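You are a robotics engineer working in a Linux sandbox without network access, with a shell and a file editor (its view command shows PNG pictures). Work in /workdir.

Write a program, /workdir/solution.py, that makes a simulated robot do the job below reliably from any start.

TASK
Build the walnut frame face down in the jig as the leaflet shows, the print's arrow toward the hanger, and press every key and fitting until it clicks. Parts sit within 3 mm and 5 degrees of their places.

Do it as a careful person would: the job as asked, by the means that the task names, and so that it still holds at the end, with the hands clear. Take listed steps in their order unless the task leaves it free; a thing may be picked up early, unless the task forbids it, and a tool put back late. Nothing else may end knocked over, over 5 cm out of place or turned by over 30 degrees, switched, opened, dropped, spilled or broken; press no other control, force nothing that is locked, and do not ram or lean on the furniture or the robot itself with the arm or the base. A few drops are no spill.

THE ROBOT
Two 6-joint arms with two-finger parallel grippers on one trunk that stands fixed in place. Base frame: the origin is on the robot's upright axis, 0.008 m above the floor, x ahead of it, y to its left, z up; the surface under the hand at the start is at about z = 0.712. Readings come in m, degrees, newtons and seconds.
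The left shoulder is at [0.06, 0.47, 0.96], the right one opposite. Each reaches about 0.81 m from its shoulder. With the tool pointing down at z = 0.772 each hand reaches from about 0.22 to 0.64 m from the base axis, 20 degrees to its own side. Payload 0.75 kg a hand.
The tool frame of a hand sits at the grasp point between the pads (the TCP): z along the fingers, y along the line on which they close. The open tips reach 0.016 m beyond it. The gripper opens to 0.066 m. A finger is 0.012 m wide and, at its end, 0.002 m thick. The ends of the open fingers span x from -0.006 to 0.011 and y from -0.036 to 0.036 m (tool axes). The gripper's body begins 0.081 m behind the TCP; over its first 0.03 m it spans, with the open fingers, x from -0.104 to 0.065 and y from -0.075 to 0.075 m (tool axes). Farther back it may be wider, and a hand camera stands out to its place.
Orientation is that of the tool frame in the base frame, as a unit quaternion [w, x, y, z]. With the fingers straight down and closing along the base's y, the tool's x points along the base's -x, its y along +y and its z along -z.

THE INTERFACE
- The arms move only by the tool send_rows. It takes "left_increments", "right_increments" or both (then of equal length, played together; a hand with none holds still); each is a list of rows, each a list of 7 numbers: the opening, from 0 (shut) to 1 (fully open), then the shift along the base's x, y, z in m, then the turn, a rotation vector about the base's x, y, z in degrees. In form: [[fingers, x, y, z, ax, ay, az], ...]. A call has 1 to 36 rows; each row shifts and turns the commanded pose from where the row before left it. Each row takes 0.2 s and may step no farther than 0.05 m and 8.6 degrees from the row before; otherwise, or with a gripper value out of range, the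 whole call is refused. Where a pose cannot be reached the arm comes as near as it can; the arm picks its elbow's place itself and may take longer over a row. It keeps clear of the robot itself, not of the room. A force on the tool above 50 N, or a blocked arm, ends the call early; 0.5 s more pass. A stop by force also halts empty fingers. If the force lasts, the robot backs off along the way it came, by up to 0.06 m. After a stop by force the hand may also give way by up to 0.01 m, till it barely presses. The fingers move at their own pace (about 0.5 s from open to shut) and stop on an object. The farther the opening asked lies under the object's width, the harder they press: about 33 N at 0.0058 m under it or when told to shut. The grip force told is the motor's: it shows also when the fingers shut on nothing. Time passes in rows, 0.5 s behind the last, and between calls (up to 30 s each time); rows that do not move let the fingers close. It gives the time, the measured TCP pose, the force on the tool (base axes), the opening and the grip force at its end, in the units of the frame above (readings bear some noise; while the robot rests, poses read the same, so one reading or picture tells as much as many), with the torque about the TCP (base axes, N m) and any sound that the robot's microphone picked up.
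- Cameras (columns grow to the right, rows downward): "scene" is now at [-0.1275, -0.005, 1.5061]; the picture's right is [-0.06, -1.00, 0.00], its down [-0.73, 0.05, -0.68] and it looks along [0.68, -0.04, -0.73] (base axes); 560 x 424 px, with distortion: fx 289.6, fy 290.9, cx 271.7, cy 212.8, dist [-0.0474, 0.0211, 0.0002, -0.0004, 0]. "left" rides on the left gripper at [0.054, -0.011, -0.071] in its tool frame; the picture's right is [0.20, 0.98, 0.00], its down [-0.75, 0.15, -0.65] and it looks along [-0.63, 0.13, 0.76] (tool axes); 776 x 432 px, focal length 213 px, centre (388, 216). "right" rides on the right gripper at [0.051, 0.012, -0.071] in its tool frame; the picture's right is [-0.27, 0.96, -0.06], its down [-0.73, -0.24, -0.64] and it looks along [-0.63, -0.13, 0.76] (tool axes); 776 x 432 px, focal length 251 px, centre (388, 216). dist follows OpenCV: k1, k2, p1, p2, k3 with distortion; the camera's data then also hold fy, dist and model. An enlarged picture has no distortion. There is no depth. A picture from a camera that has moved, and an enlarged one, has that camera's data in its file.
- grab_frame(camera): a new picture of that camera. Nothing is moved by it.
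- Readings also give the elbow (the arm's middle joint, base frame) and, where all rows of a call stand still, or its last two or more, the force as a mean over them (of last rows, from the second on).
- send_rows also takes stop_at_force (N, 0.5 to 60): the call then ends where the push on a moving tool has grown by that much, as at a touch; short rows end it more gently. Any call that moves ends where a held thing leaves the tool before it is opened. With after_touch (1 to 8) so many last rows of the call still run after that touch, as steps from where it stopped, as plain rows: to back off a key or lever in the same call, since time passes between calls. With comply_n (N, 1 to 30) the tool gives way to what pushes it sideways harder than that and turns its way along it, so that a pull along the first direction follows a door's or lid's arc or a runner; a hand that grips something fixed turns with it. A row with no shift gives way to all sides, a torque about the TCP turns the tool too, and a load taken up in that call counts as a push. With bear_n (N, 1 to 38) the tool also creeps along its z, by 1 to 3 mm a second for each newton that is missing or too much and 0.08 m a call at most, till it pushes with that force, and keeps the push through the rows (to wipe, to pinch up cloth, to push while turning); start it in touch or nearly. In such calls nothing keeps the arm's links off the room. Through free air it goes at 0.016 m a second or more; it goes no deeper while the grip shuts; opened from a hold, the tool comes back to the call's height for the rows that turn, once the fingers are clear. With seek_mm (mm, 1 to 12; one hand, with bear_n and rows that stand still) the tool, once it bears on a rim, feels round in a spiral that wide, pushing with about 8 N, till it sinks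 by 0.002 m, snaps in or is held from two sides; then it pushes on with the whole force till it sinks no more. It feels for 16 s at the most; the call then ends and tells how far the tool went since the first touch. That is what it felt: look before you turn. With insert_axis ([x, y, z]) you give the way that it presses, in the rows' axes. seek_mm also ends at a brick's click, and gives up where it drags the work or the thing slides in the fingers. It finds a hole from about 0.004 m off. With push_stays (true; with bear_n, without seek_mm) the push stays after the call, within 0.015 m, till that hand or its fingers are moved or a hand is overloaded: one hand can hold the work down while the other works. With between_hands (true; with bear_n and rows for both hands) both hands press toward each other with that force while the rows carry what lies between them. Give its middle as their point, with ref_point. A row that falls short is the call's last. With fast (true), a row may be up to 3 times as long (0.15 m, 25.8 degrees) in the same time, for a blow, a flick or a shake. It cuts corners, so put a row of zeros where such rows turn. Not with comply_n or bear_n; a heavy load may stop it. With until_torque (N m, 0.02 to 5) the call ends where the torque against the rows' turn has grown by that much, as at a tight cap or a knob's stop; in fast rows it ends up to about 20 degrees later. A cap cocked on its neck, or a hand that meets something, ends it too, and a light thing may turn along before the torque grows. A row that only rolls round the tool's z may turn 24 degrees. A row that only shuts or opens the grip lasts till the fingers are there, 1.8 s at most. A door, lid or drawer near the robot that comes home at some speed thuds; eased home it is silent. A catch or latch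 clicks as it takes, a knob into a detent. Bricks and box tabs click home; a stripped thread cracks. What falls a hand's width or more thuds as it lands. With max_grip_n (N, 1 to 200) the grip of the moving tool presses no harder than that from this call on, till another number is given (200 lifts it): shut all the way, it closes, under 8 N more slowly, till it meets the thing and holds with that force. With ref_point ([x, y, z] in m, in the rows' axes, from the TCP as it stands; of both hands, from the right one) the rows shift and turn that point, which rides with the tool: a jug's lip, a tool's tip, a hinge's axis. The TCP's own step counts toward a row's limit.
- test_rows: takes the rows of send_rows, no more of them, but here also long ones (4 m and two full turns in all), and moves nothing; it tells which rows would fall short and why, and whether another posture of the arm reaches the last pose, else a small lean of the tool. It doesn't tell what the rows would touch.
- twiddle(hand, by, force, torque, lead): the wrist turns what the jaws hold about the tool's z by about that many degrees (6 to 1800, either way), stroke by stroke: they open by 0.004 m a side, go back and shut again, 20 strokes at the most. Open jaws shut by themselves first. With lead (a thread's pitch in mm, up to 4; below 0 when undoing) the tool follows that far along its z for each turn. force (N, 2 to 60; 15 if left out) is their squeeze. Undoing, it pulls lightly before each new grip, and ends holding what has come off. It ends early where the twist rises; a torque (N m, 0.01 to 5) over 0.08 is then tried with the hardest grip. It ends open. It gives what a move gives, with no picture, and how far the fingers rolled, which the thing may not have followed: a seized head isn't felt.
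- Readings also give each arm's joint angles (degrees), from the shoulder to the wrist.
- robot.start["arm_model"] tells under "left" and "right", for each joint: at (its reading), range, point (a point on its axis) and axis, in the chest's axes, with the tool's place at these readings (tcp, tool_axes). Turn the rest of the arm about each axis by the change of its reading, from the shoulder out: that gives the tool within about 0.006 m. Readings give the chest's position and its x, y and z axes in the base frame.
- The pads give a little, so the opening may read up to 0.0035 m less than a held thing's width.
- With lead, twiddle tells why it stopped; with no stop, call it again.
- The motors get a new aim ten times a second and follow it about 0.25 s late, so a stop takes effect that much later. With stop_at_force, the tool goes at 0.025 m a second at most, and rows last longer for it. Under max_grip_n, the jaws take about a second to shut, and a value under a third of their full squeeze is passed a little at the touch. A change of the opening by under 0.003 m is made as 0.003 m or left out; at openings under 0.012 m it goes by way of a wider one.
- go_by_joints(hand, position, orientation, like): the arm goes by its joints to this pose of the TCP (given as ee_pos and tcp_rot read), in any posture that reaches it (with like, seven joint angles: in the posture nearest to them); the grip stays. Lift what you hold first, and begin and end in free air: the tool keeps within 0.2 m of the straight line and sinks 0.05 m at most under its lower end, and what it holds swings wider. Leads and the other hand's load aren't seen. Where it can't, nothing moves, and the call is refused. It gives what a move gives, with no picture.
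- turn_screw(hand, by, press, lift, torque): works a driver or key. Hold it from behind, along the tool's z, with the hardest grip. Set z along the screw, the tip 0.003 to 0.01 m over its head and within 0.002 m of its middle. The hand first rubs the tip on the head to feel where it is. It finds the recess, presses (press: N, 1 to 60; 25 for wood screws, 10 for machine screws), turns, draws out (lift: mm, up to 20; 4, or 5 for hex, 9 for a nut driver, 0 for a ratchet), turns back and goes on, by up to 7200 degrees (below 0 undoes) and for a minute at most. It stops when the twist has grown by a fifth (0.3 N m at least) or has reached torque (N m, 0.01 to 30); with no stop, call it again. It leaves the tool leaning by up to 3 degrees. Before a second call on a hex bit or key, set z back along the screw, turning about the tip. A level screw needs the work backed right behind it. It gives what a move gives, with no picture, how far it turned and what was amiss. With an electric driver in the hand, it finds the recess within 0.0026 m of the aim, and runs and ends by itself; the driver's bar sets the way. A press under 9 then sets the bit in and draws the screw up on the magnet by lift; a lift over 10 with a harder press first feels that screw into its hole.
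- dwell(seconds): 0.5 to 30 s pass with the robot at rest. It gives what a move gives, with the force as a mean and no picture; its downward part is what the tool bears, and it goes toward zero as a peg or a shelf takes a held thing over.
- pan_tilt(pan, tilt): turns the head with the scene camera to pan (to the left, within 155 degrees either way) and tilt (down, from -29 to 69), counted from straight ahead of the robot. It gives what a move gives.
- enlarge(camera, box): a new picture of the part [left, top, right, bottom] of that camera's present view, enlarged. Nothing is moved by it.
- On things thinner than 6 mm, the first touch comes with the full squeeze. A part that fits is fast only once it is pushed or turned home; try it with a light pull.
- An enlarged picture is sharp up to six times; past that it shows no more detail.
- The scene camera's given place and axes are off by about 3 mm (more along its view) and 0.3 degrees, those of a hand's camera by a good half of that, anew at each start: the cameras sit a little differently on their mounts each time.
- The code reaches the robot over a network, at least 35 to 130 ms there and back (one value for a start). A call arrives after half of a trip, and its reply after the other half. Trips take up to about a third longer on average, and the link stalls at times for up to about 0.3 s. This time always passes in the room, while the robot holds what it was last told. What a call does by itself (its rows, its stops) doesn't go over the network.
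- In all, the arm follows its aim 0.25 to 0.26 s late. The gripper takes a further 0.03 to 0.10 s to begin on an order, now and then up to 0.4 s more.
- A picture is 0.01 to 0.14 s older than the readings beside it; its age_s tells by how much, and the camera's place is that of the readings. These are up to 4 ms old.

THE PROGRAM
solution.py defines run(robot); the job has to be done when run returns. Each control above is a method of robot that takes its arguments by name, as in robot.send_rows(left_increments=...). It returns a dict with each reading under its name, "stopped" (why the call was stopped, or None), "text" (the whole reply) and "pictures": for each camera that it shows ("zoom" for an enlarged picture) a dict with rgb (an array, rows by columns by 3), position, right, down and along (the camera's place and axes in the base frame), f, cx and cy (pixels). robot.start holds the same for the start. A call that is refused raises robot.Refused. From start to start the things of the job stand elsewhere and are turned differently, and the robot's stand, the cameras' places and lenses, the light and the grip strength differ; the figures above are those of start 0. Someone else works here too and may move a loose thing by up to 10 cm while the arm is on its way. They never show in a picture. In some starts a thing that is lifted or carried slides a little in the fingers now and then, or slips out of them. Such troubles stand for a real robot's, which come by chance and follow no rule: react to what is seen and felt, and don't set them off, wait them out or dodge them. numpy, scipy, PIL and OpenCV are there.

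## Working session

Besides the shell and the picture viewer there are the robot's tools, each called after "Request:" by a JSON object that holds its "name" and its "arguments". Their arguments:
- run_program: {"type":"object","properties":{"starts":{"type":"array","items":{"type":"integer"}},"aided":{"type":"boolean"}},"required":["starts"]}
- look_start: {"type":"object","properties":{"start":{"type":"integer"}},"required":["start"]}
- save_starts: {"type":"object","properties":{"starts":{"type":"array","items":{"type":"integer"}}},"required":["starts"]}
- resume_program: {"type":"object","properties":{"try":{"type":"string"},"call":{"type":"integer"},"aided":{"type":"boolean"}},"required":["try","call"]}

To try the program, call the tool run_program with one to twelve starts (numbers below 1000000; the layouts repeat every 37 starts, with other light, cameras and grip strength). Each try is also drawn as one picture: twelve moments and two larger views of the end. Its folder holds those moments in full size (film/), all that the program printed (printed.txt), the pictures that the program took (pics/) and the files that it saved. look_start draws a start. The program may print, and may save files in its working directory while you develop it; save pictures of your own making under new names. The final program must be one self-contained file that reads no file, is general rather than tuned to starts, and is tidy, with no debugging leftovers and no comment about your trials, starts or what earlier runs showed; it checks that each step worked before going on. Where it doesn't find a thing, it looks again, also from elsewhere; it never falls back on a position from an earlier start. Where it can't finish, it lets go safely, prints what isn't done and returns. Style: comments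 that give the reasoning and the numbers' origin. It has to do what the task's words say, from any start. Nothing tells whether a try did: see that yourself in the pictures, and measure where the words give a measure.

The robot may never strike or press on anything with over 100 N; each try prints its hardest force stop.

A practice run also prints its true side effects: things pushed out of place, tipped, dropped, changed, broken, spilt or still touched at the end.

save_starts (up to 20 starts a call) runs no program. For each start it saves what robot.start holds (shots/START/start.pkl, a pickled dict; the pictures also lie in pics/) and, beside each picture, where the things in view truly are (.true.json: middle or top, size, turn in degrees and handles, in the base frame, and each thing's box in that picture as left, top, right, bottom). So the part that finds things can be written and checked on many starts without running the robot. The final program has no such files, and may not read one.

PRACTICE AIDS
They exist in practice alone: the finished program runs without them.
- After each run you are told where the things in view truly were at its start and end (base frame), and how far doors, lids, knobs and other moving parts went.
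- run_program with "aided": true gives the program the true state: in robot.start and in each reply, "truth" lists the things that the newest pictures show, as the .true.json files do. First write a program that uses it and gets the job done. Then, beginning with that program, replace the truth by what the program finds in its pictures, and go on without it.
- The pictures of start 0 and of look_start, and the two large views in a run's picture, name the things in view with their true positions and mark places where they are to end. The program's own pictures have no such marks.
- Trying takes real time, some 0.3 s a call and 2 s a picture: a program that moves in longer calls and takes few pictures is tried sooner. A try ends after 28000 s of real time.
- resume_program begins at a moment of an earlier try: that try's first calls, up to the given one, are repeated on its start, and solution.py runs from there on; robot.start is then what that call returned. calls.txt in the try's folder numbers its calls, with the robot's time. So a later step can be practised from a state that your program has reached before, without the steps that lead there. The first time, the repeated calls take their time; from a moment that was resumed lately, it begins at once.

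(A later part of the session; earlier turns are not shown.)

```bash
cd /workdir && cat src/80_job.py | head -520
```

```text
# ---------------------------------------------------------------------------------------------
# The job.
# ---------------------------------------------------------------------------------------------

class Worker:
    def __init__(self, robot):
        self.link, self.bench = Link(robot), Bench()
        self.arms = self.left, self.right = [Arm(self.link, self.bench, side) for side in ("left", "right")]
        self.lens = robot.start["pictures"]["scene"]
        self.frame = {}         # the mouldings in the jig, by the number of their side
        self.mounted = []       # all parts that are in their places
        self.chosen = None

    def overview(self):
        """The whole bench from the head, in eight enlarged tiles, with both arms out of the way."""
        for arm in self.arms:
            arm.park()
        lens = self.lens
        centre, half = np.array([lens["cx"], lens["cy"]]), lens["f"] * np.array([0.2, 0.15])
        middles = [centre + lens["f"] * np.array([u, v]) for v in (-0.12, 0.14) for u in (-0.51, -0.17, 0.17, 0.51)]
        return stitched([self.link.picture("scene", np.r_[m - half, m + half]) for m in middles])

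    def prepare(self):
        self.link.call("pan_tilt", pan=0, tilt=52)
        self.lens = self.link.picture("scene")
        view = self.overview()
        self.bench.survey(view)
        Calibration(self.bench, self.arms).run()
        fit([view], self.bench.bodies, self.bench.of("jig", "rack", "long", "short"), [([view], spread(15, 15, 0.3, 0.3))], (25, 10, 3))
        self.eye = view.T

    # ----- finding and taking a part

    def hold_up(self, arm, view, things, doubt=spread(1.2, 1.2, 0.3, 0.3), reaches=(8, 4, 3)):
        """Fit things, given with their doubts, and with them the tool's true pose, which the arm takes over."""
        views = view if isinstance(view, list) else [view]
        bodies = self.bench.bodies + arm.riders()
        groups = [(list(key) if isinstance(key, tuple) else [key], leeway) for key, leeway in things.items()]
        found = fit(views, bodies, sum((group for group, _ in groups), [self.bench.jig]), [(views, doubt)] + groups, reaches)
        arm.trim = views[0].T @ inv(arm.chain.tool(arm.joints))
        return found

    def spot(self, arm, part):
        """Look at a part from close by; returns whether it lies about where it was thought to."""
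        large = part.kind in ("long", "short")
        view = arm.look() if large else arm.look(part.middle, part.shape.radius + 0.012)
        before = part.T
        match = self.bench.settle(view, part, 8 * MM, arm.riders(), (0, 20, -20) if part.kind == "key" else (0,), spread(4, 0, 0, 8))
        if match > 0.3:
            match = self.hold_up(arm, view, {part: spread(3, 0, 0, 3)})[part][0]
        if match < ENOUGH.get(part.kind, 0.6):
            part.T = before
            return False
        if part.kind == "hanger" and roughness(view, part, 1) > roughness(view, part, -1):
            part.T = part.T @ turn(EZ * math.pi)
        return True

    def find_again(self, part, arm):
        """Find a part that is not where it was: by this hand's camera, or else by the others."""
        if part in self.bench.bodies:
            self.bench.bodies.remove(part)
        found = self.bench.seek(arm.look(), part.kind, 1, arm.pose[:2, 3], (0.25, 0.25), arm.riders()) or self.search(part.kind)
        part.T, part.hand = found[0].T, None
        self.bench.bodies[self.bench.bodies.index(found[0])] = part

    def search(self, kind):
        """Find one more part of this kind: from the head, or else from the hands, first where the head can't see."""
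        bench, view = self.bench, self.overview()
        view.T = self.eye
        found = bench.seek(view, kind, 1)
        x, y = np.meshgrid(np.arange(-0.23, 0.27, 0.012), np.arange(-0.46, 0.5, 0.012))
        grid = apply(bench.jig.T, np.c_[x.ravel(), y.ravel(), np.full(x.size, -0.01)])
        bare = np.min([b.distance(grid) for b in bench.bodies], 0) > 0.012
        bare &= np.min([norm(grid[:, :2] - arm.shoulder[:2]) for arm in self.arms], 0) < 0.73
        bare &= (x.ravel() < 0.12) | (np.abs(apply(inv(bench.of("leaflet")[0].T), grid)[:, 1]) > 0.22)

        def shows(view, riders=(), limit=9):
            uv = view.project(grid)
            some = np.flatnonzero(view.inside(uv, 20) & (norm(grid - view.camera[:3, 3]) < limit))
            seen = np.zeros(len(grid), np.uint8)
            seen[some] = view.cast(bench.bodies + list(riders), uv[some])[0] == 9
            return bare & (cv2.erode((seen | ~bare).reshape(x.shape), np.ones((2, 2))).ravel() > 0)

        wanted, vantages = np.where(shows(view), 0.03, 1.0), []
        for arm, azimuth, lean, roll in itertools.product(() if found else self.arms, range(0, 61, 12), (10, 35), (-135, -90, 90, 135)):
            heading = -arm.sign * azimuth
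            over = (arm.shoulder + rot(EZ * heading * DEG) @ EX * (0.3 + lean / 90)) * (1, 1, 0) + EZ * (bench.table + 0.19)
            T = arm.within_reach(pose(tool_axes(heading, lean, roll), over))
            if arm.room(arm.reach(T)) > 0.025:
                vantages.append((shows(View(arm.lens, T, arm.mount, arm.side), arm.riders(), 0.42), arm, T))
        for _ in range(0 if found else 6):
            seen, arm, T = max(vantages, key=lambda vantage: vantage[0] @ wanted)
            wanted[seen] *= 0.01
            self.other(arm).park()
            arm.travel(T, WIDEST)
            view = arm.look_sharply()
            fit([view], bench.bodies + arm.riders(), bench.of("jig", "rack"), [([view], spread(3, 3, 0.5, 0.5))], (15, 6, 3))
            found = bench.seek(view, kind, 1, others=arm.riders())
            snap(view, bench.bodies + arm.riders(), bench.bodies)
            if found:
                break
        if not found:
            raise Trouble(f"a {kind} was not found")
        note("found", kind, found[0].middle / MM)
        return found

    def take(self, part, how):
        """Close the fingers on the part; returns False if it turns out to lie otherwise than planned."""
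        part.T = how.place
        arm, relative = how.arm, inv(part.T) @ how.T
        self.other(arm).park()
        arm.travel(arm.within_reach(shift(EZ * (part.shape.high[2] + 0.015)) @ how.T), how.grasp.width + 0.03)
        if not self.spot(arm, part):
            self.find_again(part, arm)
            return False
        if part.kind in ROUND:
            part.T[:3, :3] = how.place[:3, :3]
        if abs(yaw_of(inv(how.place) @ part.T)) > 15 * DEG:
            return False
        arm.opening = how.grasp.width + 2 * how.play
        goal = part.T @ relative
        arm.straight(shift(EZ * (part.shape.high[2] - apply(relative, TIP)[2] + 8 * MM)) @ goal)
        miss = arm.lower_to(goal, tries=3)
        if norm(miss[:2]) > 3.5 * MM or miss[2] < -3 * MM:
            raise Trouble(f"the fingers did not get around the {part.kind}")
        width = arm.grip(0)
        if not -5 * MM < width - how.grasp.width < 2 * MM:
            raise Trouble(f"the fingers closed to {width / MM:.0f} mm on the {part.kind}")
        # The fingers have centred and squared the part between them.
        inside = inv(arm.pose) @ part.T
        pinch, across = apply(how.grasp.T, TIP), inside[:3, :3] @ how.grasp.T[:3, 1]
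        if part.kind not in ROUND:
            inside = nudged(inside @ shift(pinch), np.r_[0, 0, 0, cross(across * np.sign(across[1]), EY)]) @ shift(-pinch)
        self.bench.bodies.remove(part)
        part.T, part.hand, arm.held = shift(-EY * apply(inside, pinch)[1]) @ inside, arm.side, part
        return True

    def other(self, arm):
        return self.right if arm is self.left else self.left

    def let_go(self, arm, play=4 * MM):
        part = arm.held
        part.T, part.hand, arm.held = arm.pose @ part.T, None, None
        self.bench.bodies.append(part)
        arm.grip(arm.width + 3 * MM + 2 * play)

    def carry(self, arm, place, height):
        """Bring the load to this height above place."""
        arm.travel(arm.within_reach(shift(height * EZ) @ place @ inv(arm.held.T)))

    def set_down(self, arm, place):
        part = arm.held
        self.carry(arm, place, 0.015)
        arm.straight(place @ inv(part.T), -2 * EZ, 0.008)
        self.let_go(arm)
        part.T = flat(*part.T[:2, 3], place[2, 3], yaw_of(part.T))

    def fetch(self, part, places):
        """Take the part in a grasp in which it can be put at one of its places; returns the arm and that pose."""
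        for _ in range(7):
            _, taking, leaving, arrives = next_leg(self.arms, part, places)
            if self.take(part, taking):
                if arrives:
                    return taking.arm, leaving.place
                self.set_down(taking.arm, leaving.place)
        raise Trouble(f"the {part.kind} could not be taken the right way")

    # ----- step 2: the mouldings

    def lay_moulding(self, side):
        """The stops leave it about 1 mm all round, less than the arm can aim for, so it is rubbed into place."""
        bench, seat, part = self.bench, self.bench.sides()[side], self.choose("short" if side % 2 else "long")
        edge = shift(bench.mm(0, DIM["width"], 0))
        rolled = [seat @ edge @ turn(-EX * angle * DEG) @ inv(edge) for angle in (0, 8, 16)]
        arm, place = self.fetch(part, rolled if part.kind == "long" else rolled[:1])
        # A long one comes down inside its place, clear of the stops; a short one outside, clear of the long ones.
        along, aside = seat[:3, 0], seat[:3, 1] * (4 * MM if part.kind == "long" else -2.5 * MM)
        self.carry(arm, shift(aside) @ place, bench.mm(DIM["stop_z" if part.kind == "long" else "height"]) + 0.012)
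        self.hold_up(arm, arm.look(), {part: IN_HAND, **{m: spread(0.7, 0, 0, 0.3) for m in self.frame.values()}})
        arm.lower_to(shift(aside + EZ * (bench.mm(DIM["stop_z"]) + 4 * MM)) @ place @ inv(part.T), tries=0)
        if part.kind == "short":
            arm.straight(shift(EZ * bench.mm(DIM["stop_z"] - 2)) @ place @ inv(part.T), -EZ)
        for swing in (0, 3, 4.5, 6):
            goal, point = place @ inv(part.T), apply(part.T, bench.mm(0, 15, 0))
            if swing:
                miss = arm.miss(goal, point)[:3] + (0.5 * aside if part.kind == "long" else seat[:3, 1] * swing * 0.3 * MM)
                arm.rub([miss + along * k * swing * MM for k in (0.5, 1, 0, -1, 0)], 3, point)
            if arm.miss(goal, point)[2] > -bench.mm(DIM["stop_z"] - 2.5) or (part.kind == "long" and not swing):
                arm.straight(shift(0.5 * aside * (part.kind == "long")) @ goal, -2 * EZ, 0.008)
            self.hold_up(arm, arm.look(), {part: IN_HAND, **{m: spread(0.7, 0, 0, 0.3) for m in self.frame.values()}})
            ends = apply(inv(place) @ arm.pose @ part.T, [part.shape.high * (1, 0, 0), part.shape.high * (-1, 0, 0)])
            note("ends", ends[:, 2] / MM, tw(arm.miss(place @ inv(part.T), point)), arm.reading("force"))
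            if ends[:, 2].max() < 6 * MM:
                break
        else:
            raise Trouble("a moulding did not go down between the stops")
        goal = place @ inv(part.T)
        arm.straight(shift(-0.4 * aside * (part.kind == "long")) @ goal, -EZ)
        note("final", tw(arm.miss(goal, point)), arm.reading("force"))
        self.let_go(arm)
        if part.kind == "long":     # it springs back as it drops flat, so the inner finger pushes it to the stops
            arm.through([shift(-seat[:3, 1] * way * MM) @ goal for way in (7, 2)])
        part.T = seat
        arm.rise(0.05)
        self.hold_up(arm, arm.look(), {part: spread(1.5, 0, 0, 0.7), **{m: spread(0.7, 0, 0, 0.3) for m in self.frame.values()}})
        off = difference(part.T, seat)
        note("LAID", tw(off))
        if norm(off[:2]) > 3.5 * MM or abs(off[5]) > 2 * DEG:
            raise Trouble(f"a moulding lies {norm(off[:2]) / MM:.0f} mm and {abs(off[5]) / DEG:.0f} degrees off its place")
        self.frame[side] = part
        self.mounted.append(part)

    # ----- steps 3, 8 and 9: keys and fittings

    def close_look(self, arm, part, seat):
        """Measure a part against its seat; returns the part's pose in the seat's frame."""
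        views = [arm.look(), arm.look(apply(seat.T, EZ * (seat.depth + 5 * MM)), part.shape.radius + 0.015)]
        things = {body: spread(0.7, 0.2 * (body.kind == "backing"), 0, 0.3) for body in seat.bodies}
        self.match = self.hold_up(arm, views, {part: IN_HAND if part.hand else spread(1, 3, 3, 2), **things})[part][0]
        return inv(seat.T) @ (arm.pose @ part.T if part.hand else part.T)

    def insert(self, seat):
        """Start a key in its socket, or a fitting on its studs, and let it drop."""
        part, started = self.choose(seat.kind), shift(EZ * (seat.depth - 3 * MM))
        # Where the hand lacks room or reach, the seat's clearance lets the part start at a slant.
        slants = [turn(rot(EZ * k * 90 * DEG) @ EX * angle * DEG) for angle in (6, 11) for k in range(4)]
        arm, place = self.fetch(part, [seat.T @ started @ slant for slant in [np.eye(4)] + slants])
        started = inv(seat.T) @ place
        self.carry(arm, place, 0.015)
        clicks = self.link.clicks
        self.close_look(arm, part, seat)
        arm.lower_to(shift(6 * MM * EZ) @ seat.T @ started @ inv(part.T), part.T[:3, 3], MM)
        self.close_look(arm, part, seat)
        for swing in (0, 1.5, 2.5, 3.5, 2, 3, 4.5):
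            goal, point = seat.T @ started @ inv(part.T), part.T[:3, 3]
            if swing:
                miss = arm.miss(goal, point)[:3]
                ring = [rot(EZ * k * 60 * DEG) @ unit(miss * (1, 1, 0)) * swing * MM for k in range(7)]
                arm.rub([miss + offset for offset in ring] + [miss], 3, point)
            else:
                arm.straight(shift(OFFSET) @ goal, -0.5 * EZ, 0.003)
            there = self.close_look(arm, part, seat)
            note("  IN", swing, tw(difference(there, started)), arm.reading("force"), self.link.clicks)
            if there[2, 3] < seat.depth - 2 * MM:
                break
        else:
            raise Trouble(f"the {part.kind} did not go into its seat")
        self.let_go(arm)
        arm.rise(0.02)
        part.T = seat.T @ flat(0, 0, 2 * MM, yaw_of(started))
        there = self.close_look(arm, part, seat)
        note("  DROPPED", tw(difference(there, flat(0, 0, 0, yaw_of(started)))), self.link.clicks)
        if self.match < 0.3 or norm(there[:2, 3]) > 3 * MM:
            raise Trouble(f"the {part.kind} did not stay in its seat")
        seat.part, seat.clicked = part, self.link.clicks > clicks
        self.mounted.append(part)

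    def press_stance(self, spot, part):
        """The arm and the tool's pose for pressing with a corner of the shut fingertips, leaning no more than needed."""
        options = []
        for arm, lean, aside, roll in itertools.product(self.arms, (12, 22, 30, 37, 43, 48, 52), (0, 15, -15, 30, -30), (0, 20, -20)):
            out = spot - arm.shoulder
            R = tool_axes(math.atan2(out[1], out[0]) / DEG + aside, lean, roll)
            T = pose(R, spot - R @ CORNER)
            q = arm.reach(T)
            if q is not None:
                # A hard push puts the shoulder's command 6 degrees beyond where it stands.
                options.append(((lean + abs(aside) + abs(roll)) / 20 + max(0, (q[1] - arm.chain.high[1]) / DEG + 9), arm, T, q))
        for _, arm, T, q in sorted(options, key=lambda option: option[0]):
            if self.bench.room([hand_at(shift(3 * MM * EZ) @ T, 0)], [part]) > MM and arm.forearm_room(arm.chain.links(q)[1]) > 5 * MM:
                return arm, T
        raise Trouble(f"no hand can press the {part.kind}")

    def press(self, seat):
        """Press a part home, harder and harder, until it clicks."""
        part, top = seat.part, seat.part.shape.high * EZ
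        arm, T = self.press_stance(apply(part.T, top), part)
        self.other(arm).park()
        arm.travel(arm.within_reach(shift(0.018 * EZ) @ T), 0.03)
        self.close_look(arm, part, seat)
        arm.grip(0)
        T[:3, 3] = apply(part.T, top) - T[:3, :3] @ CORNER
        arm.lower_to(shift(4 * MM * EZ) @ T, CORNER)
        clicks = self.link.clicks
        for force in (3, 10, 17, 24, 30, 36):
            arm.straight(T if force == 3 else shift(-2 * MM * EZ) @ arm.pose, -force * EZ)
            note("  PRESS", force, tw(arm.miss(T, CORNER)), arm.reading("force"), self.link.clicks)
            seat.clicked |= self.link.clicks > clicks
            if seat.clicked and force > 3:
                break
        arm.rise(0.02)
        arm.grip(0.03)
        there = self.close_look(arm, part, seat)
        note("  HOME", there[:3, 3] / MM, tilt_of(there) / DEG)
        if not seat.clicked:
            raise Trouble(f"the {part.kind} did not click")
        part.T = seat.T @ flat(0, 0, 0, yaw_of(there))

    # ----- steps 4 to 7: the sheets

    def rebate(self, sheet):
        """Where a sheet lies when it is in: midway between the mouldings, on the sheets before it."""
        bench, sides = self.bench, self.bench.sides()
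        moved = sum((m.T - sides[k])[:3, 3] @ sides[k][:3, 1] * sides[k][:3, 1] for k, m in self.frame.items()) / 2
        yaw = np.mean([yaw_of(inv(sides[k]) @ m.T) for k, m in self.frame.items()])
        below = sum(make_shape(kind, bench.scale).high[2] for kind in SHEETS[:SHEETS.index(sheet.kind)])
        return shift(moved) @ bench.jig.T @ flat(0, 0, bench.mm(DIM["ledge"]) + below, yaw)

    def watch(self, arm):
        """Measure by the head's camera how the sheet sits in the hand, whose own camera sees it only edge on."""
        sheet, bench = arm.held, self.bench
        there = sheet.at(arm.pose @ sheet.T)
        outline = View(self.lens).project(np.concatenate([apply(b.T, b.shape.corners) for b in (there, bench.jig)]))
        view = View(self.link.picture("scene", np.r_[outline.min(0) - 4, outline.max(0) + 4]))
        view.T = self.eye
        bodies = bench.bodies + [there] + [hand_at(a.pose, a.width) for a in self.arms]
        fit([view], bodies, [bench.jig, *self.frame.values()], [([view], spread(3, 3, 0.2, 0.2))], (8, 3))
        # It can slide along the pads and turn about the pinch.
        pinch = Body("pinch", None, arm.pose @ shift(TIP))
        free = np.kron(np.eye(2), pinch.T[:3, :3]) @ np.diag([3 * MM, 0.3 * MM, 3 * MM, 0.7 * DEG, 3 * DEG, 0.5 * DEG])
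        before = sheet.T
        match = fit([view], bodies, [there], [([pinch, there], free)], (14, 6, 3))[there]
        sheet.T = inv(arm.pose) @ there.T
        note("  watch", match, tw(difference(sheet.T, before))); snap(view, bodies, [there, bench.jig])
        return match[0]

    def draw_sheet(self, sheet, how):
        """Lift a sheet out of the rack."""
        arm, bench = how.arm, self.bench
        self.other(arm).park()
        arm.travel(arm.within_reach(shift(0.03 * EZ) @ how.T), 0.032)
        before = bench.rack.T
        self.hold_up(arm, arm.look(), {(bench.rack, *bench.of(*SHEETS[SHEETS.index(sheet.kind):])): spread(2, 0.5, 0, 0.5)})
        arm.lower_to(bench.rack.T @ inv(before) @ how.T)
        self.pinch(arm, sheet, bench.rack.T @ inv(before) @ how.place)
        bench.bodies.remove(sheet)
        arm.rise(0.03)

    def pinch(self, arm, sheet, place):
        """Shut the fingers on a sheet, which is at place and comes to lie flat between them."""
        width = arm.grip(0)
        note("  pinch", width / MM, arm.reading("finger_force"))
        if not 0.4 * MM < width < 6 * MM:
            raise Trouble(f"the fingers closed to {width / MM:.1f} mm on the {sheet.kind}")
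        inside = inv(arm.pose @ shift(TIP)) @ place
        inside = turn(cross(inside[:3, 2], EY * np.sign(inside[1, 2]))) @ inside
        inside[1, 3] = -inside[1, 2] * self.bench.mm(DIM["sheet_z"]) / 2
        sheet.T, sheet.hand, arm.held = shift(TIP) @ inside, arm.side, sheet

    def fetch_sheet(self, sheet, place):
        """Take the sheet by the edge that will be the near one. From the rack it comes by its top edge, so the
        print and the backing, whose top goes to the far side, are passed to the other hand."""
        bench, slot = self.bench, SHEETS.index(sheet.kind)
        # Where the arm is too short to come down upright, it leans, and the sheet hinges between the fingertips.
        hinge = bench.rack.T @ shift(bench.mm((slot - 1.5) * DIM["slot"], 0, DIM["rack_z"] + 2 * DIM["sheet_x"] - BITE))
        hanging = [hinge @ turn(-EY * lean * DEG) @ inv(hinge) @ bench.sheet_in_slot(sheet.kind, slot, 0).T for lean in range(0, 25, 3)]
        tops = sheet_grasps(bench, 1)
        takes = stances(self.arms, tops, sheet, hanging)

        def laying(arms, grasps, place):
            """The wrist needs room to roll on as the sheet is let down, which it has with the camera on the arm's side."""
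            return {key: [s for s in options if s.T[1, 0] * s.arm.sign > 0] for key, options in stances(arms, grasps, sheet, [place]).items()}

        if sheet.kind in ("pane", "mount"):
            plan = best_pair(takes, laying(self.arms, tops, place @ turn(EZ * math.pi)))
            if plan[1:]:
                note("plan", plan[0], plan[1].grasp.label)
                self.draw_sheet(sheet, plan[1])
                return plan[2]
        bottoms, plans = sheet_grasps(bench, -1), []
        leaves = laying([self.left], bottoms, place)
        for x, roll in itertools.product((0.36, 0.42), range(0, 360, 45)):
            meeting = [flat(x, 0, bench.table + 0.19, -90 * DEG) @ turn(EX * roll * DEG)]
            if abs(meeting[0][:3, 2] @ self.eye[:3, 2]) > 0.5:
                first = best_pair({k: s for k, s in takes.items() if k[0] is self.right}, stances([self.right], tops, sheet, meeting))
                plans.append((first, best_pair(stances([self.left], bottoms, sheet, meeting), leaves)))
        first, second = min(plans, key=lambda plan: plan[0][0] + plan[1][0])
        if not (first[1:] and second[1:]):
            raise Trouble(f"no way was found to bring the {sheet.kind} to the frame")
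        note("plan", first[0], first[1].grasp.label, second[0], second[1].grasp.label, *[s.arm.reach(s.T) / DEG // 1 for s in first[1:] + second[1:]])
        self.draw_sheet(sheet, first[1])
        self.right.travel(first[2].T)
        self.left.travel(second[1].T @ shift(-0.05 * EZ), 0.04)
        self.watch(self.right)
        there = self.right.pose @ sheet.T
        self.left.straight(there @ second[1].grasp.T)
        self.left.lower_to(there @ second[1].grasp.T)
        self.pinch(self.left, sheet, there)
        self.right.held = None
        self.right.grip(0.04)
        self.right.straight(self.right.pose @ shift(-0.06 * EZ))
        self.right.park()
        return second[2]

    def lay_sheet(self, sheet):
        """Set the sheet's far edge into the rebate and let the near one down. A finger can't be drawn out from
        under it without dragging it along, so it is first rested on the near stud, and then pushed in."""
        bench, half = self.bench, self.bench.mm(DIM["sheet_x"])
        slope = shift(half * EX) @ turn(EY * 30 * DEG) @ shift(-half * EX)
        how = self.fetch_sheet(sheet, self.rebate(sheet) @ slope)
        arm, sloping, frame = how.arm, inv(self.rebate(sheet)) @ how.place, {tuple(self.frame.values()): spread(0.7, 0, 0, 0.3)}

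        def goal(x, y, z):
            return self.rebate(sheet) @ shift(np.array([x, y, z]) * MM) @ sloping @ inv(sheet.T)

        rim = (self.frame[0].T[2, 3] + bench.mm(DIM["height"]) - self.rebate(sheet)[2, 3]) / MM
        short = -bench.mm(15) / MM      # brings its near edge 4 mm past the stud
        arm.travel(goal(short, 0, rim + 16))
        self.hold_up(arm, arm.look(), frame)
        self.watch(arm)
        edge = apply(sheet.T @ inv(sloping), half * EX)
        arm.lower_to(goal(short, 0, rim + 5), edge, MM)
        arm.through([goal(short, y, z) for y, z in ((0, -1), (2.5, -1.5), (-2.5, -2), (0, -1.5))])
        note("  edge", tw(arm.miss(goal(short, 0, 0), edge)), arm.reading("force")); self.watch(arm)
        self.let_go(arm, 11 * MM)
        seat = self.rebate(sheet)
        sheet.T = seat @ flat(0, 0, 0, yaw_of(sloping))
        # From here on the fingertips are steered, in mm from the near moulding's inner top edge.
        lip = seat @ shift((-half - MM, 0, rim * MM))
        lower = TIP - np.sign(arm.pose[2, 1]) * EY * arm.width / 2
        start = inv(lip) @ arm.pose @ shift(lower)

        def tip_at(x, z, point=TIP, steeper=17):
            return lip @ pose(rot(EY * steeper * DEG) @ start[:3, :3], (x * MM, start[1, 3], z * MM)) @ shift(-point)

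        x, _, z = start[:3, 3] / MM
        arm.through([tip_at(x / 3 - 2, z / 2 + 1, lower, 8), tip_at(-3, 2, lower)])
        note("  down", tw(arm.miss(tip_at(-3, 2, lower), lower)), arm.reading("force")); snap(arm.look(), [], [])
        arm.through([tip_at(-8, 1.5, lower), tip_at(-24, 1.5, lower), tip_at(-42, -3, lower)])
        arm.grip(0)
        arm.lower_to(tip_at(-25, 4)); snap(arm.look(), [], [])
        arm.through([tip_at(-14, 1.5), tip_at(-4, 0.5), tip_at(6, 1)])
        note("  pushed", tw(arm.miss(tip_at(6, 1), TIP)), arm.reading("force")); snap(arm.look(), [], [])
        arm.through([tip_at(-4, 2), tip_at(-12, 20)])
        self.mounted.append(sheet)

    def feel(self, sheet, x, y):
        """Set a fingertip on the sheet, so many mm from its middle; returns the arm and how much too high it lies."""
        spot = apply(self.rebate(sheet), self.bench.mm(x, y, 0) + sheet.shape.solids[0].high * EZ)
        arm, T = self.press_stance(spot, sheet)
        self.other(arm).park()
        arm.travel(arm.within_reach(shift(0.025 * EZ) @ T), 0)
        arm.straight(shift(-MM * EZ) @ T, -2 * EZ, 0.006)
        self.hold_up(arm, arm.look(), {tuple(self.frame.values()): spread(0.5, 0, 0, 0.2)})
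        note("  feel", x, y, tw(arm.miss(T, CORNER)), arm.reading("force"))
        return arm, -arm.miss(T, CORNER)[2]

    def bed_sheet(self, sheet):
        """A sheet that has caught on the rim stands 3 mm proud or more at one of two opposite corners."""
        for swing in (0, 3, 5, 8):
            if swing:
                arm, _ = self.feel(sheet, -10, 0)
                arm.rub([rot(EZ * k * 45 * DEG) @ EX * swing * MM for k in range(9)] + [0 * EX], 3, CORNER)
            proud = max(self.feel(sheet, x, y)[1] for x, y in ((42, 62), (-46, -40)))
            if proud < 1.8 * MM:
                return
        raise Trouble(f"the {sheet.kind} stands {proud / MM:.0f} mm proud")

    # ----- the whole job

    def choose(self, kind):
        """The loose part of this kind that lies farthest left: places are filled from left to right."""
        loose = [b for b in self.bench.of(kind) if b not in self.mounted] or self.search(kind)
        if self.chosen not in loose:        # a second try goes on with the same part
            self.chosen = max(loose, key=lambda part: part.middle[1])
        return self.chosen

    def steps(self):
        """The leaflet's steps, each as its name, a method and what that works on."""
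        bench = self.bench

        def from_left(seats):
            return sorted(seats, key=lambda seat: -seat.T[1, 3])

        for side, name in ((0, "far"), (2, "near"), (3, "right"), (1, "left")):
            yield f"laying the {name} moulding", self.lay_moulding, side
        # A key that is pressed fixes its corner as it stands, so all four go in first.
        sockets = from_left(key_seat(bench, self.frame[k], self.frame[(k + 1) % 4]) for k in range(4))
        yield from (("setting the keys in", self.insert, seat) for seat in sockets)
        yield from (("pressing the keys", self.press, seat) for seat in sockets[::-1])
        for sheet in bench.of(*SHEETS):
            yield f"laying the {sheet.kind}", self.lay_sheet, sheet
            yield f"bedding the {sheet.kind}", self.bed_sheet, sheet
        for seat in from_left(button_seat(bench, m) for m in self.frame.values()) + backing_seats(bench, *bench.of("backing")):
            yield f"setting the {seat.kind}s on", self.insert, seat
            yield f"pressing the {seat.kind}s", self.press, seat

    def attempt(self, method, thing):
        """Try a step up to four times, with free hands each time."""
        for tries_left in (3, 2, 1, 0):
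            try:
                return method(thing)
            except Trouble as trouble:
                note("TROUBLE", trouble)
                if not tries_left:
                    raise
                self.free_hands()

    def free_hands(self):
        for arm in self.arms:
            part = arm.held
            if part and arm.grip(0) < 0.6 * MM:
                note("LOST", part.kind, arm.pose[:3, 3] / MM); snap(arm.look(), [], []); truth(None, self, [{"long": "long m", "short": "short m"}.get(part.kind, part.kind)])
                self.let_go(arm)
                part.T = flat(*part.T[:2, 3], self.bench.table, yaw_of(part.T))
                if part.kind in SHEETS:
                    raise Trouble(f"the {part.kind} slipped out of the hand")
                arm.rise(0.03)
                self.find_again(part, arm)
            elif part:
                if part.kind in SHEETS:
                    raise Trouble("holding a sheet")
                arm.rise(0.03)
                grasp = Grasp(inv(part.T)[:3, :3], apply(inv(part.T), TIP), arm.width, 0, "")
                options = stances([arm], [grasp], part, list(free_spots(self.bench, part)))
                self.set_down(arm, best_pair(options, options)[1].place)
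                arm.rise(0.03)
            else:
```

Request:
{"name": "run_program", "arguments": {"starts": [12,13,14,15,16,17,18,19,20,21], "aided": true}}

```text
start 12: the program ran to its end; ended at 141 s after 69 calls; force stops 0; side effects: none; picture: runs/027_start12/film.png
truly, at the start (base frame, m): long moulding middle [0.432, 0.052, 0.733], turned -5.0 degrees; short moulding middle [0.548, 0.183, 0.733], turned -9.0 degrees; long moulding middle [0.527, 0.115, 0.733], turned 175.0 degrees; short moulding middle [0.608, 0.351, 0.733], turned 161.0 degrees; acrylic pane middle [0.421, -0.405, 0.785], turned -97.0 degrees; window mount middle [0.458, -0.41, 0.785], turned -97.0 degrees; red pickup print middle [0.495, -0.414, 0.785], turned -97.0 degrees; studded backing board middle [0.529, -0.418, 0.785], turned -97.0 degrees; dovetail key middle [0.256, -0.132, 0.724], turned -5.0 degrees; retaining button middle [0.297, -0.482, 0.723], turned 127.0 degrees; dovetail key middle [0.297, 0.053, 0.724], turned -140.0 degrees; retaining button middle [0.26, -0.419, 0.723], turned -151.0 degrees; dovetail key middle [0.296, -0.326, 0.724], turned -2.0 degrees; retaining button middle [0.355, -0.245, 0.723], turned -162.0 degrees; retaining button middle [0.352, 0.327, 0.723], turned 27.0 degrees; sawtooth hanger middle [0.347, -0.346, 0.723], turned 116.0 degrees
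truly, at the end (base frame, m): long moulding middle [0.458, 0.067, 0.733], turned -5.0 degrees; short moulding middle [0.548, 0.183, 0.733], turned -9.0 degrees; long moulding middle [0.527, 0.115, 0.733], turned 175.0 degrees; short moulding middle [0.608, 0.351, 0.733], turned 161.0 degrees; acrylic pane middle [0.421, -0.405, 0.785], turned -97.0 degrees; window mount middle [0.458, -0.41, 0.785], turned -97.0 degrees; red pickup print middle [0.495, -0.414, 0.785], turned -97.0 degrees; studded backing board middle [0.529, -0.418, 0.785], turned -97.0 degrees; retaining button middle [0.297, -0.482, 0.723], turned 127.0 degrees; dovetail key middle [0.297, 0.053, 0.724], turned -140.0 degrees; retaining button middle [0.26, -0.419, 0.723], turned -151.0 degrees; retaining button middle [0.355, -0.245, 0.723], turned -162.0 degrees; retaining button middle [0.352, 0.327, 0.723], turned 27.0 degrees; sawtooth hanger middle [0.347, -0.346, 0.723], turned 116.0 degrees; wall buffer middle [0.527, 0.232, 0.724], turned -52.0 degrees; wall buffer middle [0.342, 0.001, 0.724], turned -144.0 degrees

start 13: the program ran to its end; ended at 123 s after 50 calls; force stops 0; side effects: none; picture: runs/027_start13/film.png
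truly, at the start (base frame, m): long moulding middle [0.433, 0.451, 0.741], turned 5.0 degrees; short moulding middle [0.439, 0.268, 0.741], turned 10.0 degrees; long moulding middle [0.556, 0.487, 0.741], turned 148.0 degrees; short moulding middle [0.381, 0.388, 0.741], turned 178.0 degrees; acrylic pane middle [0.464, -0.202, 0.794], turned -91.0 degrees; window mount middle [0.502, -0.203, 0.794], turned -91.0 degrees; red pickup print middle [0.539, -0.204, 0.794], turned -91.0 degrees; studded backing board middle [0.573, -0.205, 0.794], turned -91.0 degrees; dovetail key middle [0.336, 0.085, 0.733], turned 84.0 degrees; retaining button middle [0.267, -0.166, 0.732], turned 138.0 degrees; retaining button middle [0.281, 0.439, 0.732], turned 38.0 degrees; dovetail key middle [0.335, 0.566, 0.733], turned -143.0 degrees; retaining button middle [0.273, -0.286, 0.732], turned -59.0 degrees; dovetail key middle [0.604, -0.086, 0.733], turned 107.0 degrees; retaining button middle [0.519, -0.316, 0.732], turned 134.0 degrees; sawtooth hanger middle [0.426, 0.557, 0.732], turned -155.0 degrees
truly, at the end (base frame, m): long moulding middle [0.433, 0.451, 0.741], turned 5.0 degrees; short moulding middle [0.439, 0.268, 0.741], turned 10.0 degrees; long moulding middle [0.556, 0.487, 0.741], turned 148.0 degrees; short moulding middle [0.381, 0.388, 0.741], turned 178.0 degrees; acrylic pane middle [0.464, -0.202, 0.794], turned -91.0 degrees; window mount middle [0.502, -0.203, 0.794], turned -91.0 degrees; red pickup print middle [0.539, -0.204, 0.794], turned -91.0 degrees; studded backing board middle [0.573, -0.205, 0.794], turned -91.0 degrees; retaining button middle [0.267, -0.166, 0.732], turned 138.0 degrees; dovetail key middle [0.28, 0.227, 0.733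], turned 157.0 degrees; retaining button middle [0.281, 0.439, 0.732], turned 38.0 degrees; dovetail key middle [0.335, 0.566, 0.733], turned -143.0 degrees; retaining button middle [0.273, -0.286, 0.732], turned -59.0 degrees; retaining button middle [0.519, -0.316, 0.732], turned 134.0 degrees; sawtooth hanger middle [0.426, 0.557, 0.732], turned -155.0 degrees; corner sample middle [0.312, -0.565, 0.735], turned -107.0 degrees

start 14: the program ran to its end; ended at 122 s after 50 calls; force stops 0; side effects: none; picture: runs/027_start14/film.png
truly, at the start (base frame, m): long moulding middle [0.539, 0.213, 0.74], turned 3.0 degrees; short moulding middle [0.468, 0.354, 0.74], turned -11.0 degrees; long moulding middle [0.519, 0.283, 0.74], turned 9.0 degrees; short moulding middle [0.519, 0.407, 0.74], turned -18.0 degrees; acrylic pane middle [0.481, -0.289, 0.796], turned -93.0 degrees; window mount middle [0.522, -0.291, 0.796], turned -93.0 degrees; red pickup print middle [0.562, -0.293, 0.796], turned -93.0 degrees; studded backing board middle [0.6, -0.295, 0.797], turned -93.0 degrees; dovetail key middle [0.33, 0.024, 0.731], turned -21.0 degrees; retaining button middle [0.369, 0.244, 0.73], turned -104.0 degrees; dovetail key middle [0.42, -0.367, 0.731], turned -17.0 degrees; retaining button middle [0.33, -0.251, 0.73], turned -139.0 degrees; dovetail key middle [0.505, -0.407, 0.731], turned 140.0 degrees; retaining button middle [0.516, 0.455, 0.73], turned -31.0 degrees; dovetail key middle [0.328, -0.32, 0.731], turned 17.0 degrees; retaining button middle [0.301, -0.163, 0.73], turned 157.0 degrees
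truly, at the end (base frame, m): long moulding middle [0.539, 0.213, 0.74], turned 3.0 degrees; short moulding middle [0.468, 0.354, 0.74], turned -11.0 degrees; long moulding middle [0.519, 0.283, 0.74], turned 9.0 degrees; short moulding middle [0.519, 0.407, 0.74], turned -18.0 degrees; acrylic pane middle [0.481, -0.289, 0.796], turned -93.0 degrees; window mount middle [0.522, -0.291, 0.796], turned -93.0 degrees; red pickup print middle [0.562, -0.293, 0.796], turned -93.0 degrees; studded backing board middle [0.6, -0.295, 0.797], turned -93.0 degrees; retaining button middle [0.369, 0.244, 0.73], turned -104.0 degrees; dovetail key middle [0.42, -0.367, 0.731], turned -17.0 degrees; retaining button middle [0.33, -0.251, 0.73], turned -139.0 degrees; dovetail key middle [0.505, -0.407, 0.731], turned 140.0 degrees; retaining button middle [0.516, 0.455, 0.73], turned -31.0 degrees; dovetail key middle [0.328, -0.32, 0.731], turned 17.0 degrees; retaining button middle [0.301, -0.163, 0.73], turned 157.0 degrees; sawtooth hanger middle [0.291, -0.36, 0.729], turned -149.0 degrees

start 15: the program ran to its end; ended at 12 s after 12 calls; force stops 0; side effects: none; picture: runs/027_start15/film.png
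truly, at the start (base frame, m): long moulding middle [0.48, 0.404, 0.736], turned -30.0 degrees; short moulding middle [0.455, 0.242, 0.736], turned 167.0 degrees; long moulding middle [0.468, 0.308, 0.736], turned 171.0 degrees; short moulding middle [0.49, 0.162, 0.736], turned -3.0 degrees; acrylic pane middle [0.442, -0.312, 0.795], turned -94.0 degrees; window mount middle [0.485, -0.315, 0.795], turned -94.0 degrees; red pickup print middle [0.527, -0.319, 0.795], turned -94.0 degrees; studded backing board middle [0.566, -0.322, 0.795], turned -94.0 degrees; dovetail key middle [0.376, -0.39, 0.726], turned 16.0 degrees; retaining button middle [0.274, -0.181, 0.725], turned -171.0 degrees; dovetail key middle [0.33, -0.165, 0.726], turned 116.0 degrees; retaining button middle [0.318, 0.037, 0.725], turned -17.0 degrees; dovetail key middle [0.72, 0.278, 0.726], turned 47.0 degrees; retaining button middle [0.337, -0.22, 0.725], turned 51.0 degrees; dovetail key middle [0.281, -0.105, 0.726], turned -89.0 degrees; retaining button middle [0.27, -0.244, 0.725], turned -151.0 degrees
truly, at the end (base frame, m): long moulding middle [0.48, 0.404, 0.736], turned -30.0 degrees; short moulding middle [0.455, 0.242, 0.736], turned 167.0 degrees; long moulding middle [0.468, 0.308, 0.736], turned 171.0 degrees; short moulding middle [0.49, 0.162, 0.736], turned -3.0 degrees; acrylic pane middle [0.442, -0.312, 0.795], turned -94.0 degrees; window mount middle [0.485, -0.315, 0.795], turned -94.0 degrees; red pickup print middle [0.527, -0.319, 0.795], turned -94.0 degrees; studded backing board middle [0.566, -0.322, 0.795], turned -94.0 degrees; dovetail key middle [0.376, -0.39, 0.726], turned 16.0 degrees; retaining button middle [0.274, -0.181, 0.725], turned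 -171.0 degrees; dovetail key middle [0.33, -0.165, 0.726], turned 116.0 degrees; retaining button middle [0.318, 0.037, 0.725], turned -17.0 degrees; dovetail key middle [0.72, 0.278, 0.726], turned 47.0 degrees; retaining button middle [0.337, -0.22, 0.725], turned 51.0 degrees; retaining button middle [0.27, -0.244, 0.725], turned -151.0 degrees; sawtooth hanger middle [0.347, 0.472, 0.725], turned 54.0 degrees
<run_path>.Trouble: the jig's edges were not seen

start 16: the program ran to its end; ended at 122 s after 50 calls; force stops 0; side effects: none; picture: runs/027_start16/film.png
truly, at the start (base frame, m): long moulding middle [0.43, 0.218, 0.739], turned -173.0 degrees; short moulding middle [0.431, 0.417, 0.739], turned 12.0 degrees; long moulding middle [0.663, 0.419, 0.739], turned -99.0 degrees; short moulding middle [0.488, 0.298, 0.739], turned -5.0 degrees; acrylic pane middle [0.517, -0.268, 0.792], turned -89.0 degrees; window mount middle [0.555, -0.268, 0.792], turned -89.0 degrees; red pickup print middle [0.593, -0.267, 0.792], turned -89.0 degrees; studded backing board middle [0.628, -0.267, 0.792], turned -89.0 degrees; dovetail key middle [0.557, 0.393, 0.73], turned 139.0 degrees; retaining button middle [0.409, -0.208, 0.729], turned 7.0 degrees; dovetail key middle [0.426, -0.165, 0.73], turned 43.0 degrees; retaining button middle [0.339, -0.08, 0.729], turned 3.0 degrees; dovetail key middle [0.377, -0.297, 0.73], turned 45.0 degrees; retaining button middle [0.377, -0.185, 0.729], turned 159.0 degrees; dovetail key middle [0.31, 0.197, 0.73], turned -115.0 degrees; retaining button middle [0.316, -0.151, 0.729], turned -30.0 degrees
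truly, at the end (base frame, m): long moulding middle [0.43, 0.218, 0.739], turned -173.0 degrees; short moulding middle [0.431, 0.417, 0.739], turned 12.0 degrees; long moulding middle [0.663, 0.419, 0.739], turned -99.0 degrees; short moulding middle [0.488, 0.298, 0.739], turned -5.0 degrees; acrylic pane middle [0.517, -0.268, 0.792], turned -89.0 degrees; window mount middle [0.555, -0.268, 0.792], turned -89.0 degrees; red pickup print middle [0.593, -0.267, 0.792], turned -89.0 degrees; studded backing board middle [0.628, -0.267, 0.792], turned -89.0 degrees; dovetail key middle [0.557, 0.393, 0.73], turned 139.0 degrees; retaining button middle [0.409, -0.208, 0.729], turned 7.0 degrees; retaining button middle [0.339, -0.08, 0.729], turned 3.0 degrees; dovetail key middle [0.377, -0.297, 0.73], turned 45.0 degrees; retaining button middle [0.377, -0.185, 0.729], turned 159.0 degrees; dovetail key middle [0.31, 0.197, 0.73], turned -115.0 degrees; retaining button middle [0.316, -0.151, 0.729], turned -30.0 degrees; sawtooth hanger middle [0.363, 0.141, 0.729], turned 13.0 degrees

start 17: the program ran to its end; ended at 143 s after 64 calls; force stops 0; side effects: none; picture: runs/027_start17/film.png
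truly, at the start (base frame, m): long moulding middle [0.419, 0.515, 0.744], turned 1.0 degrees; short moulding middle [0.273, 0.197, 0.744], turned 82.0 degrees; long moulding middle [0.54, 0.405, 0.744], turned -173.0 degrees; short moulding middle [0.461, 0.232, 0.744], turned -3.0 degrees; acrylic pane middle [0.411, -0.233, 0.799], turned -92.0 degrees; window mount middle [0.45, -0.235, 0.799], turned -92.0 degrees; red pickup print middle [0.489, -0.236, 0.799], turned -92.0 degrees; studded backing board middle [0.525, -0.237, 0.799], turned -92.0 degrees; dovetail key middle [0.237, -0.367, 0.735], turned 118.0 degrees; retaining button middle [0.293, 0.308, 0.734], turned 78.0 degrees; retaining button middle [0.245, -0.01, 0.734], turned -17.0 degrees; dovetail key middle [0.427, -0.091, 0.735], turned 1.0 degrees; retaining button middle [0.651, -0.216, 0.734], turned -148.0 degrees; retaining button middle [0.566, 0.455, 0.734], turned -50.0 degrees; sawtooth hanger middle [0.288, -0.319, 0.734], turned 0.0 degrees; wall buffer middle [0.239, -0.138, 0.735], turned -125.0 degrees
truly, at the end (base frame, m): long moulding middle [0.419, 0.515, 0.744], turned 1.0 degrees; short moulding middle [0.273, 0.197, 0.744], turned 82.0 degrees; long moulding middle [0.54, 0.405, 0.744], turned -173.0 degrees; short moulding middle [0.461, 0.232, 0.744], turned -3.0 degrees; acrylic pane middle [0.411, -0.233, 0.799], turned -92.0 degrees; window mount middle [0.45, -0.235, 0.799], turned -92.0 degrees; red pickup print middle [0.489, -0.236, 0.799], turned -92.0 degrees; studded backing board middle [0.525, -0.237, 0.799], turned -92.0 degrees; dovetail key middle [0.237, -0.367, 0.735], turned 118.0 degrees; retaining button middle [0.293, 0.308, 0.734], turned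 78.0 degrees; retaining button middle [0.245, -0.01, 0.734], turned -17.0 degrees; retaining button middle [0.651, -0.216, 0.734], turned -148.0 degrees; retaining button middle [0.566, 0.455, 0.734], turned -50.0 degrees; sawtooth hanger middle [0.288, -0.319, 0.734], turned 0.0 degrees; wall buffer middle [0.239, -0.138, 0.735], turned -125.0 degrees; wall buffer middle [0.302, -0.095, 0.735], turned 144.0 degrees

start 18: the program ran to its end; ended at 139 s after 65 calls; force stops 0; side effects: none; picture: runs/027_start18/film.png
truly, at the start (base frame, m): long moulding middle [0.419, 0.237, 0.728], turned 12.0 degrees; short moulding middle [0.443, 0.37, 0.728], turned -4.0 degrees; long moulding middle [0.449, 0.292, 0.728], turned 12.0 degrees; short moulding middle [0.497, 0.469, 0.728], turned 26.0 degrees; acrylic pane middle [0.422, -0.249, 0.783], turned -91.0 degrees; window mount middle [0.461, -0.249, 0.783], turned -91.0 degrees; red pickup print middle [0.5, -0.25, 0.783], turned -91.0 degrees; studded backing board middle [0.536, -0.25, 0.783], turned -91.0 degrees; retaining button middle [0.378, -0.114, 0.719], turned 11.0 degrees; retaining button middle [0.273, 0.088, 0.719], turned 16.0 degrees; dovetail key middle [0.568, -0.096, 0.72], turned -134.0 degrees; retaining button middle [0.271, 0.516, 0.719], turned -44.0 degrees; dovetail key middle [0.269, -0.09, 0.72], turned 9.0 degrees; retaining button middle [0.386, 0.466, 0.719], turned 163.0 degrees; sawtooth hanger middle [0.289, -0.345, 0.718], turned 153.0 degrees; wall buffer middle [0.271, 0.294, 0.719], turned 43.0 degrees
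truly, at the end (base frame, m): long moulding middle [0.419, 0.237, 0.728], turned 12.0 degrees; short moulding middle [0.443, 0.37, 0.728], turned -4.0 degrees; long moulding middle [0.449, 0.292, 0.728], turned 12.0 degrees; short moulding middle [0.497, 0.469, 0.728], turned 26.0 degrees; acrylic pane middle [0.422, -0.249, 0.783], turned -91.0 degrees; window mount middle [0.461, -0.249, 0.783], turned -91.0 degrees; red pickup print middle [0.5, -0.25, 0.783], turned -91.0 degrees; studded backing board middle [0.536, -0.25, 0.783], turned -91.0 degrees; dovetail key middle [0.271, -0.237, 0.72], turned -68.0 degrees; retaining button middle [0.378, -0.114, 0.719], turned 11.0 degrees; dovetail key middle [0.224, 0.039, 0.72], turned 107.0 degrees; retaining button middle [0.273, 0.088, 0.719], turned 16.0 degrees; retaining button middle [0.271, 0.516, 0.719], turned -44.0 degrees; dovetail key middle [0.269, -0.09, 0.72], turned 9.0 degrees; retaining button middle [0.386, 0.466, 0.719], turned 163.0 degrees; sawtooth hanger middle [0.289, -0.345, 0.718], turned 153.0 degrees

start 19: the program ran to its end; ended at 129 s after 50 calls; force stops 0; side effects: none; picture: runs/027_start19/film.png
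truly, at the start (base frame, m): long moulding middle [0.639, 0.403, 0.728], turned -164.0 degrees; short moulding middle [0.534, 0.321, 0.728], turned -7.0 degrees; long moulding middle [0.566, 0.254, 0.728], turned -179.0 degrees; short moulding middle [0.482, 0.183, 0.728], turned 180.0 degrees; acrylic pane middle [0.559, -0.313, 0.784], turned -87.0 degrees; window mount middle [0.599, -0.311, 0.784], turned -87.0 degrees; red pickup print middle [0.639, -0.309, 0.784], turned -87.0 degrees; studded backing board middle [0.676, -0.307, 0.785], turned -87.0 degrees; dovetail key middle [0.389, -0.068, 0.719], turned 118.0 degrees; retaining button middle [0.366, -0.206, 0.718], turned -155.0 degrees; dovetail key middle [0.362, -0.006, 0.719], turned 79.0 degrees; retaining button middle [0.36, 0.089, 0.718], turned 43.0 degrees; dovetail key middle [0.376, -0.256, 0.719], turned -171.0 degrees; retaining button middle [0.357, -0.095, 0.718], turned 118.0 degrees; dovetail key middle [0.342, 0.361, 0.719], turned 154.0 degrees; retaining button middle [0.475, -0.238, 0.718], turned -41.0 degrees
truly, at the end (base frame, m): long moulding middle [0.639, 0.403, 0.728], turned -164.0 degrees; short moulding middle [0.534, 0.321, 0.728], turned -7.0 degrees; long moulding middle [0.566, 0.254, 0.728], turned -179.0 degrees; short moulding middle [0.482, 0.183, 0.728], turned 180.0 degrees; acrylic pane middle [0.559, -0.313, 0.784], turned -87.0 degrees; window mount middle [0.599, -0.311, 0.784], turned -87.0 degrees; red pickup print middle [0.639, -0.309, 0.784], turned -87.0 degrees; studded backing board middle [0.676, -0.307, 0.785], turned -87.0 degrees; retaining button middle [0.366, -0.206, 0.718], turned -155.0 degrees; retaining button middle [0.36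, 0.089, 0.718], turned 43.0 degrees; retaining button middle [0.357, -0.095, 0.718], turned 118.0 degrees; retaining button middle [0.475, -0.238, 0.718], turned -41.0 degrees; sawtooth hanger middle [0.398, -0.347, 0.718], turned -38.0 degrees; wall buffer middle [0.375, 0.318, 0.719], turned 34.0 degrees; wall buffer middle [0.469, -0.414, 0.719], turned -6.0 degrees; label middle [0.476, 0.574, 0.788], turned -87.0 degrees

start 20: the program ran to its end; ended at 191 s after 122 calls; force stops 0; side effects: none; picture: runs/027_start20/film.png
truly, at the start (base frame, m): long moulding middle [0.466, 0.27, 0.733], turned 5.0 degrees; short moulding middle [0.463, 0.15, 0.733], turned -173.0 degrees; long moulding middle [0.433, 0.202, 0.733], turned 5.0 degrees; short moulding middle [0.409, 0.362, 0.733], turned -139.0 degrees; acrylic pane middle [0.373, -0.353, 0.788], turned -96.0 degrees; window mount middle [0.413, -0.357, 0.788], turned -96.0 degrees; red pickup print middle [0.452, -0.362, 0.788], turned -96.0 degrees; studded backing board middle [0.488, -0.365, 0.788], turned -96.0 degrees; dovetail key middle [0.249, -0.383, 0.724], turned -17.0 degrees; retaining button middle [0.233, -0.341, 0.723], turned -9.0 degrees; dovetail key middle [0.225, 0.071, 0.724], turned 140.0 degrees; retaining button middle [0.246, -0.471, 0.723], turned -31.0 degrees; dovetail key middle [0.345, -0.371, 0.724], turned 41.0 degrees; dovetail key middle [0.303, -0.202, 0.724], turned -153.0 degrees; retaining button middle [0.317, -0.306, 0.723], turned 100.0 degrees; sawtooth hanger middle [0.258, -0.021, 0.723], turned -28.0 degrees
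truly, at the end (base frame, m): long moulding middle [0.466, 0.27, 0.733], turned 5.0 degrees; short moulding middle [0.463, 0.15, 0.733], turned -173.0 degrees; long moulding middle [0.433, 0.202, 0.733], turned 5.0 degrees; short moulding middle [0.409, 0.362, 0.733], turned -139.0 degrees; acrylic pane middle [0.373, -0.353, 0.788], turned -96.0 degrees; window mount middle [0.413, -0.357, 0.788], turned -96.0 degrees; red pickup print middle [0.452, -0.362, 0.788], turned -96.0 degrees; studded backing board middle [0.488, -0.365, 0.788], turned -96.0 degrees; dovetail key middle [0.249, -0.383, 0.724], turned -17.0 degrees; retaining button middle [0.233, -0.341, 0.723], turned -9.0 degrees; dovetail key middle [0.225, 0.071, 0.724], turned 140.0 degrees; retaining button middle [0.246, -0.471, 0.723], turned -31.0 degrees; dovetail key middle [0.345, -0.371, 0.724], turned 41.0 degrees; retaining button middle [0.317, -0.306, 0.723], turned 100.0 degrees; sawtooth hanger middle [0.258, -0.021, 0.723], turned -28.0 degrees; wall buffer middle [0.265, 0.352, 0.724], turned -159.0 degrees

start 21: the program ran to its end; ended at 140 s after 64 calls; force stops 0; side effects: none; picture: runs/027_start21/film.png
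truly, at the start (base frame, m): long moulding middle [0.366, 0.172, 0.739], turned 15.0 degrees; short moulding middle [0.428, 0.247, 0.739], turned 174.0 degrees; long moulding middle [0.612, 0.296, 0.739], turned -15.0 degrees; short moulding middle [0.26, 0.397, 0.739], turned -90.0 degrees; acrylic pane middle [0.43, -0.33, 0.793], turned -89.0 degrees; window mount middle [0.469, -0.33, 0.793], turned -89.0 degrees; red pickup print middle [0.508, -0.329, 0.793], turned -89.0 degrees; studded backing board middle [0.544, -0.329, 0.793], turned -89.0 degrees; dovetail key middle [0.243, -0.205, 0.73], turned 55.0 degrees; retaining button middle [0.336, -0.463, 0.729], turned 45.0 degrees; dovetail key middle [0.263, 0.088, 0.73], turned 125.0 degrees; retaining button middle [0.333, 0.319, 0.729], turned -49.0 degrees; dovetail key middle [0.274, -0.053, 0.73], turned -106.0 degrees; retaining button middle [0.37, -0.399, 0.729], turned -93.0 degrees; dovetail key middle [0.276, -0.353, 0.73], turned 127.0 degrees; sawtooth hanger middle [0.368, -0.235, 0.728], turned 89.0 degrees
truly, at the end (base frame, m): long moulding middle [0.436, 0.177, 0.739], turned 15.0 degrees; short moulding middle [0.428, 0.247, 0.739], turned 174.0 degrees; long moulding middle [0.612, 0.296, 0.739], turned -15.0 degrees; short moulding middle [0.26, 0.397, 0.739], turned -90.0 degrees; acrylic pane middle [0.43, -0.33, 0.793], turned -89.0 degrees; window mount middle [0.469, -0.33, 0.793], turned -89.0 degrees; red pickup print middle [0.508, -0.329, 0.793], turned -89.0 degrees; studded backing board middle [0.544, -0.329, 0.793], turned -89.0 degrees; dovetail key middle [0.243, -0.205, 0.73], turned 55.0 degrees; retaining button middle [0.336, -0.463, 0.729], turned 45.0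 degrees; dovetail key middle [0.263, 0.088, 0.73], turned 125.0 degrees; retaining button middle [0.333, 0.319, 0.729], turned -49.0 degrees; dovetail key middle [0.274, -0.053, 0.73], turned -106.0 degrees; retaining button middle [0.37, -0.399, 0.729], turned -93.0 degrees; dovetail key middle [0.276, -0.353, 0.73], turned 127.0 degrees; sawtooth hanger middle [0.368, -0.235, 0.728], turned 89.0 degrees
```

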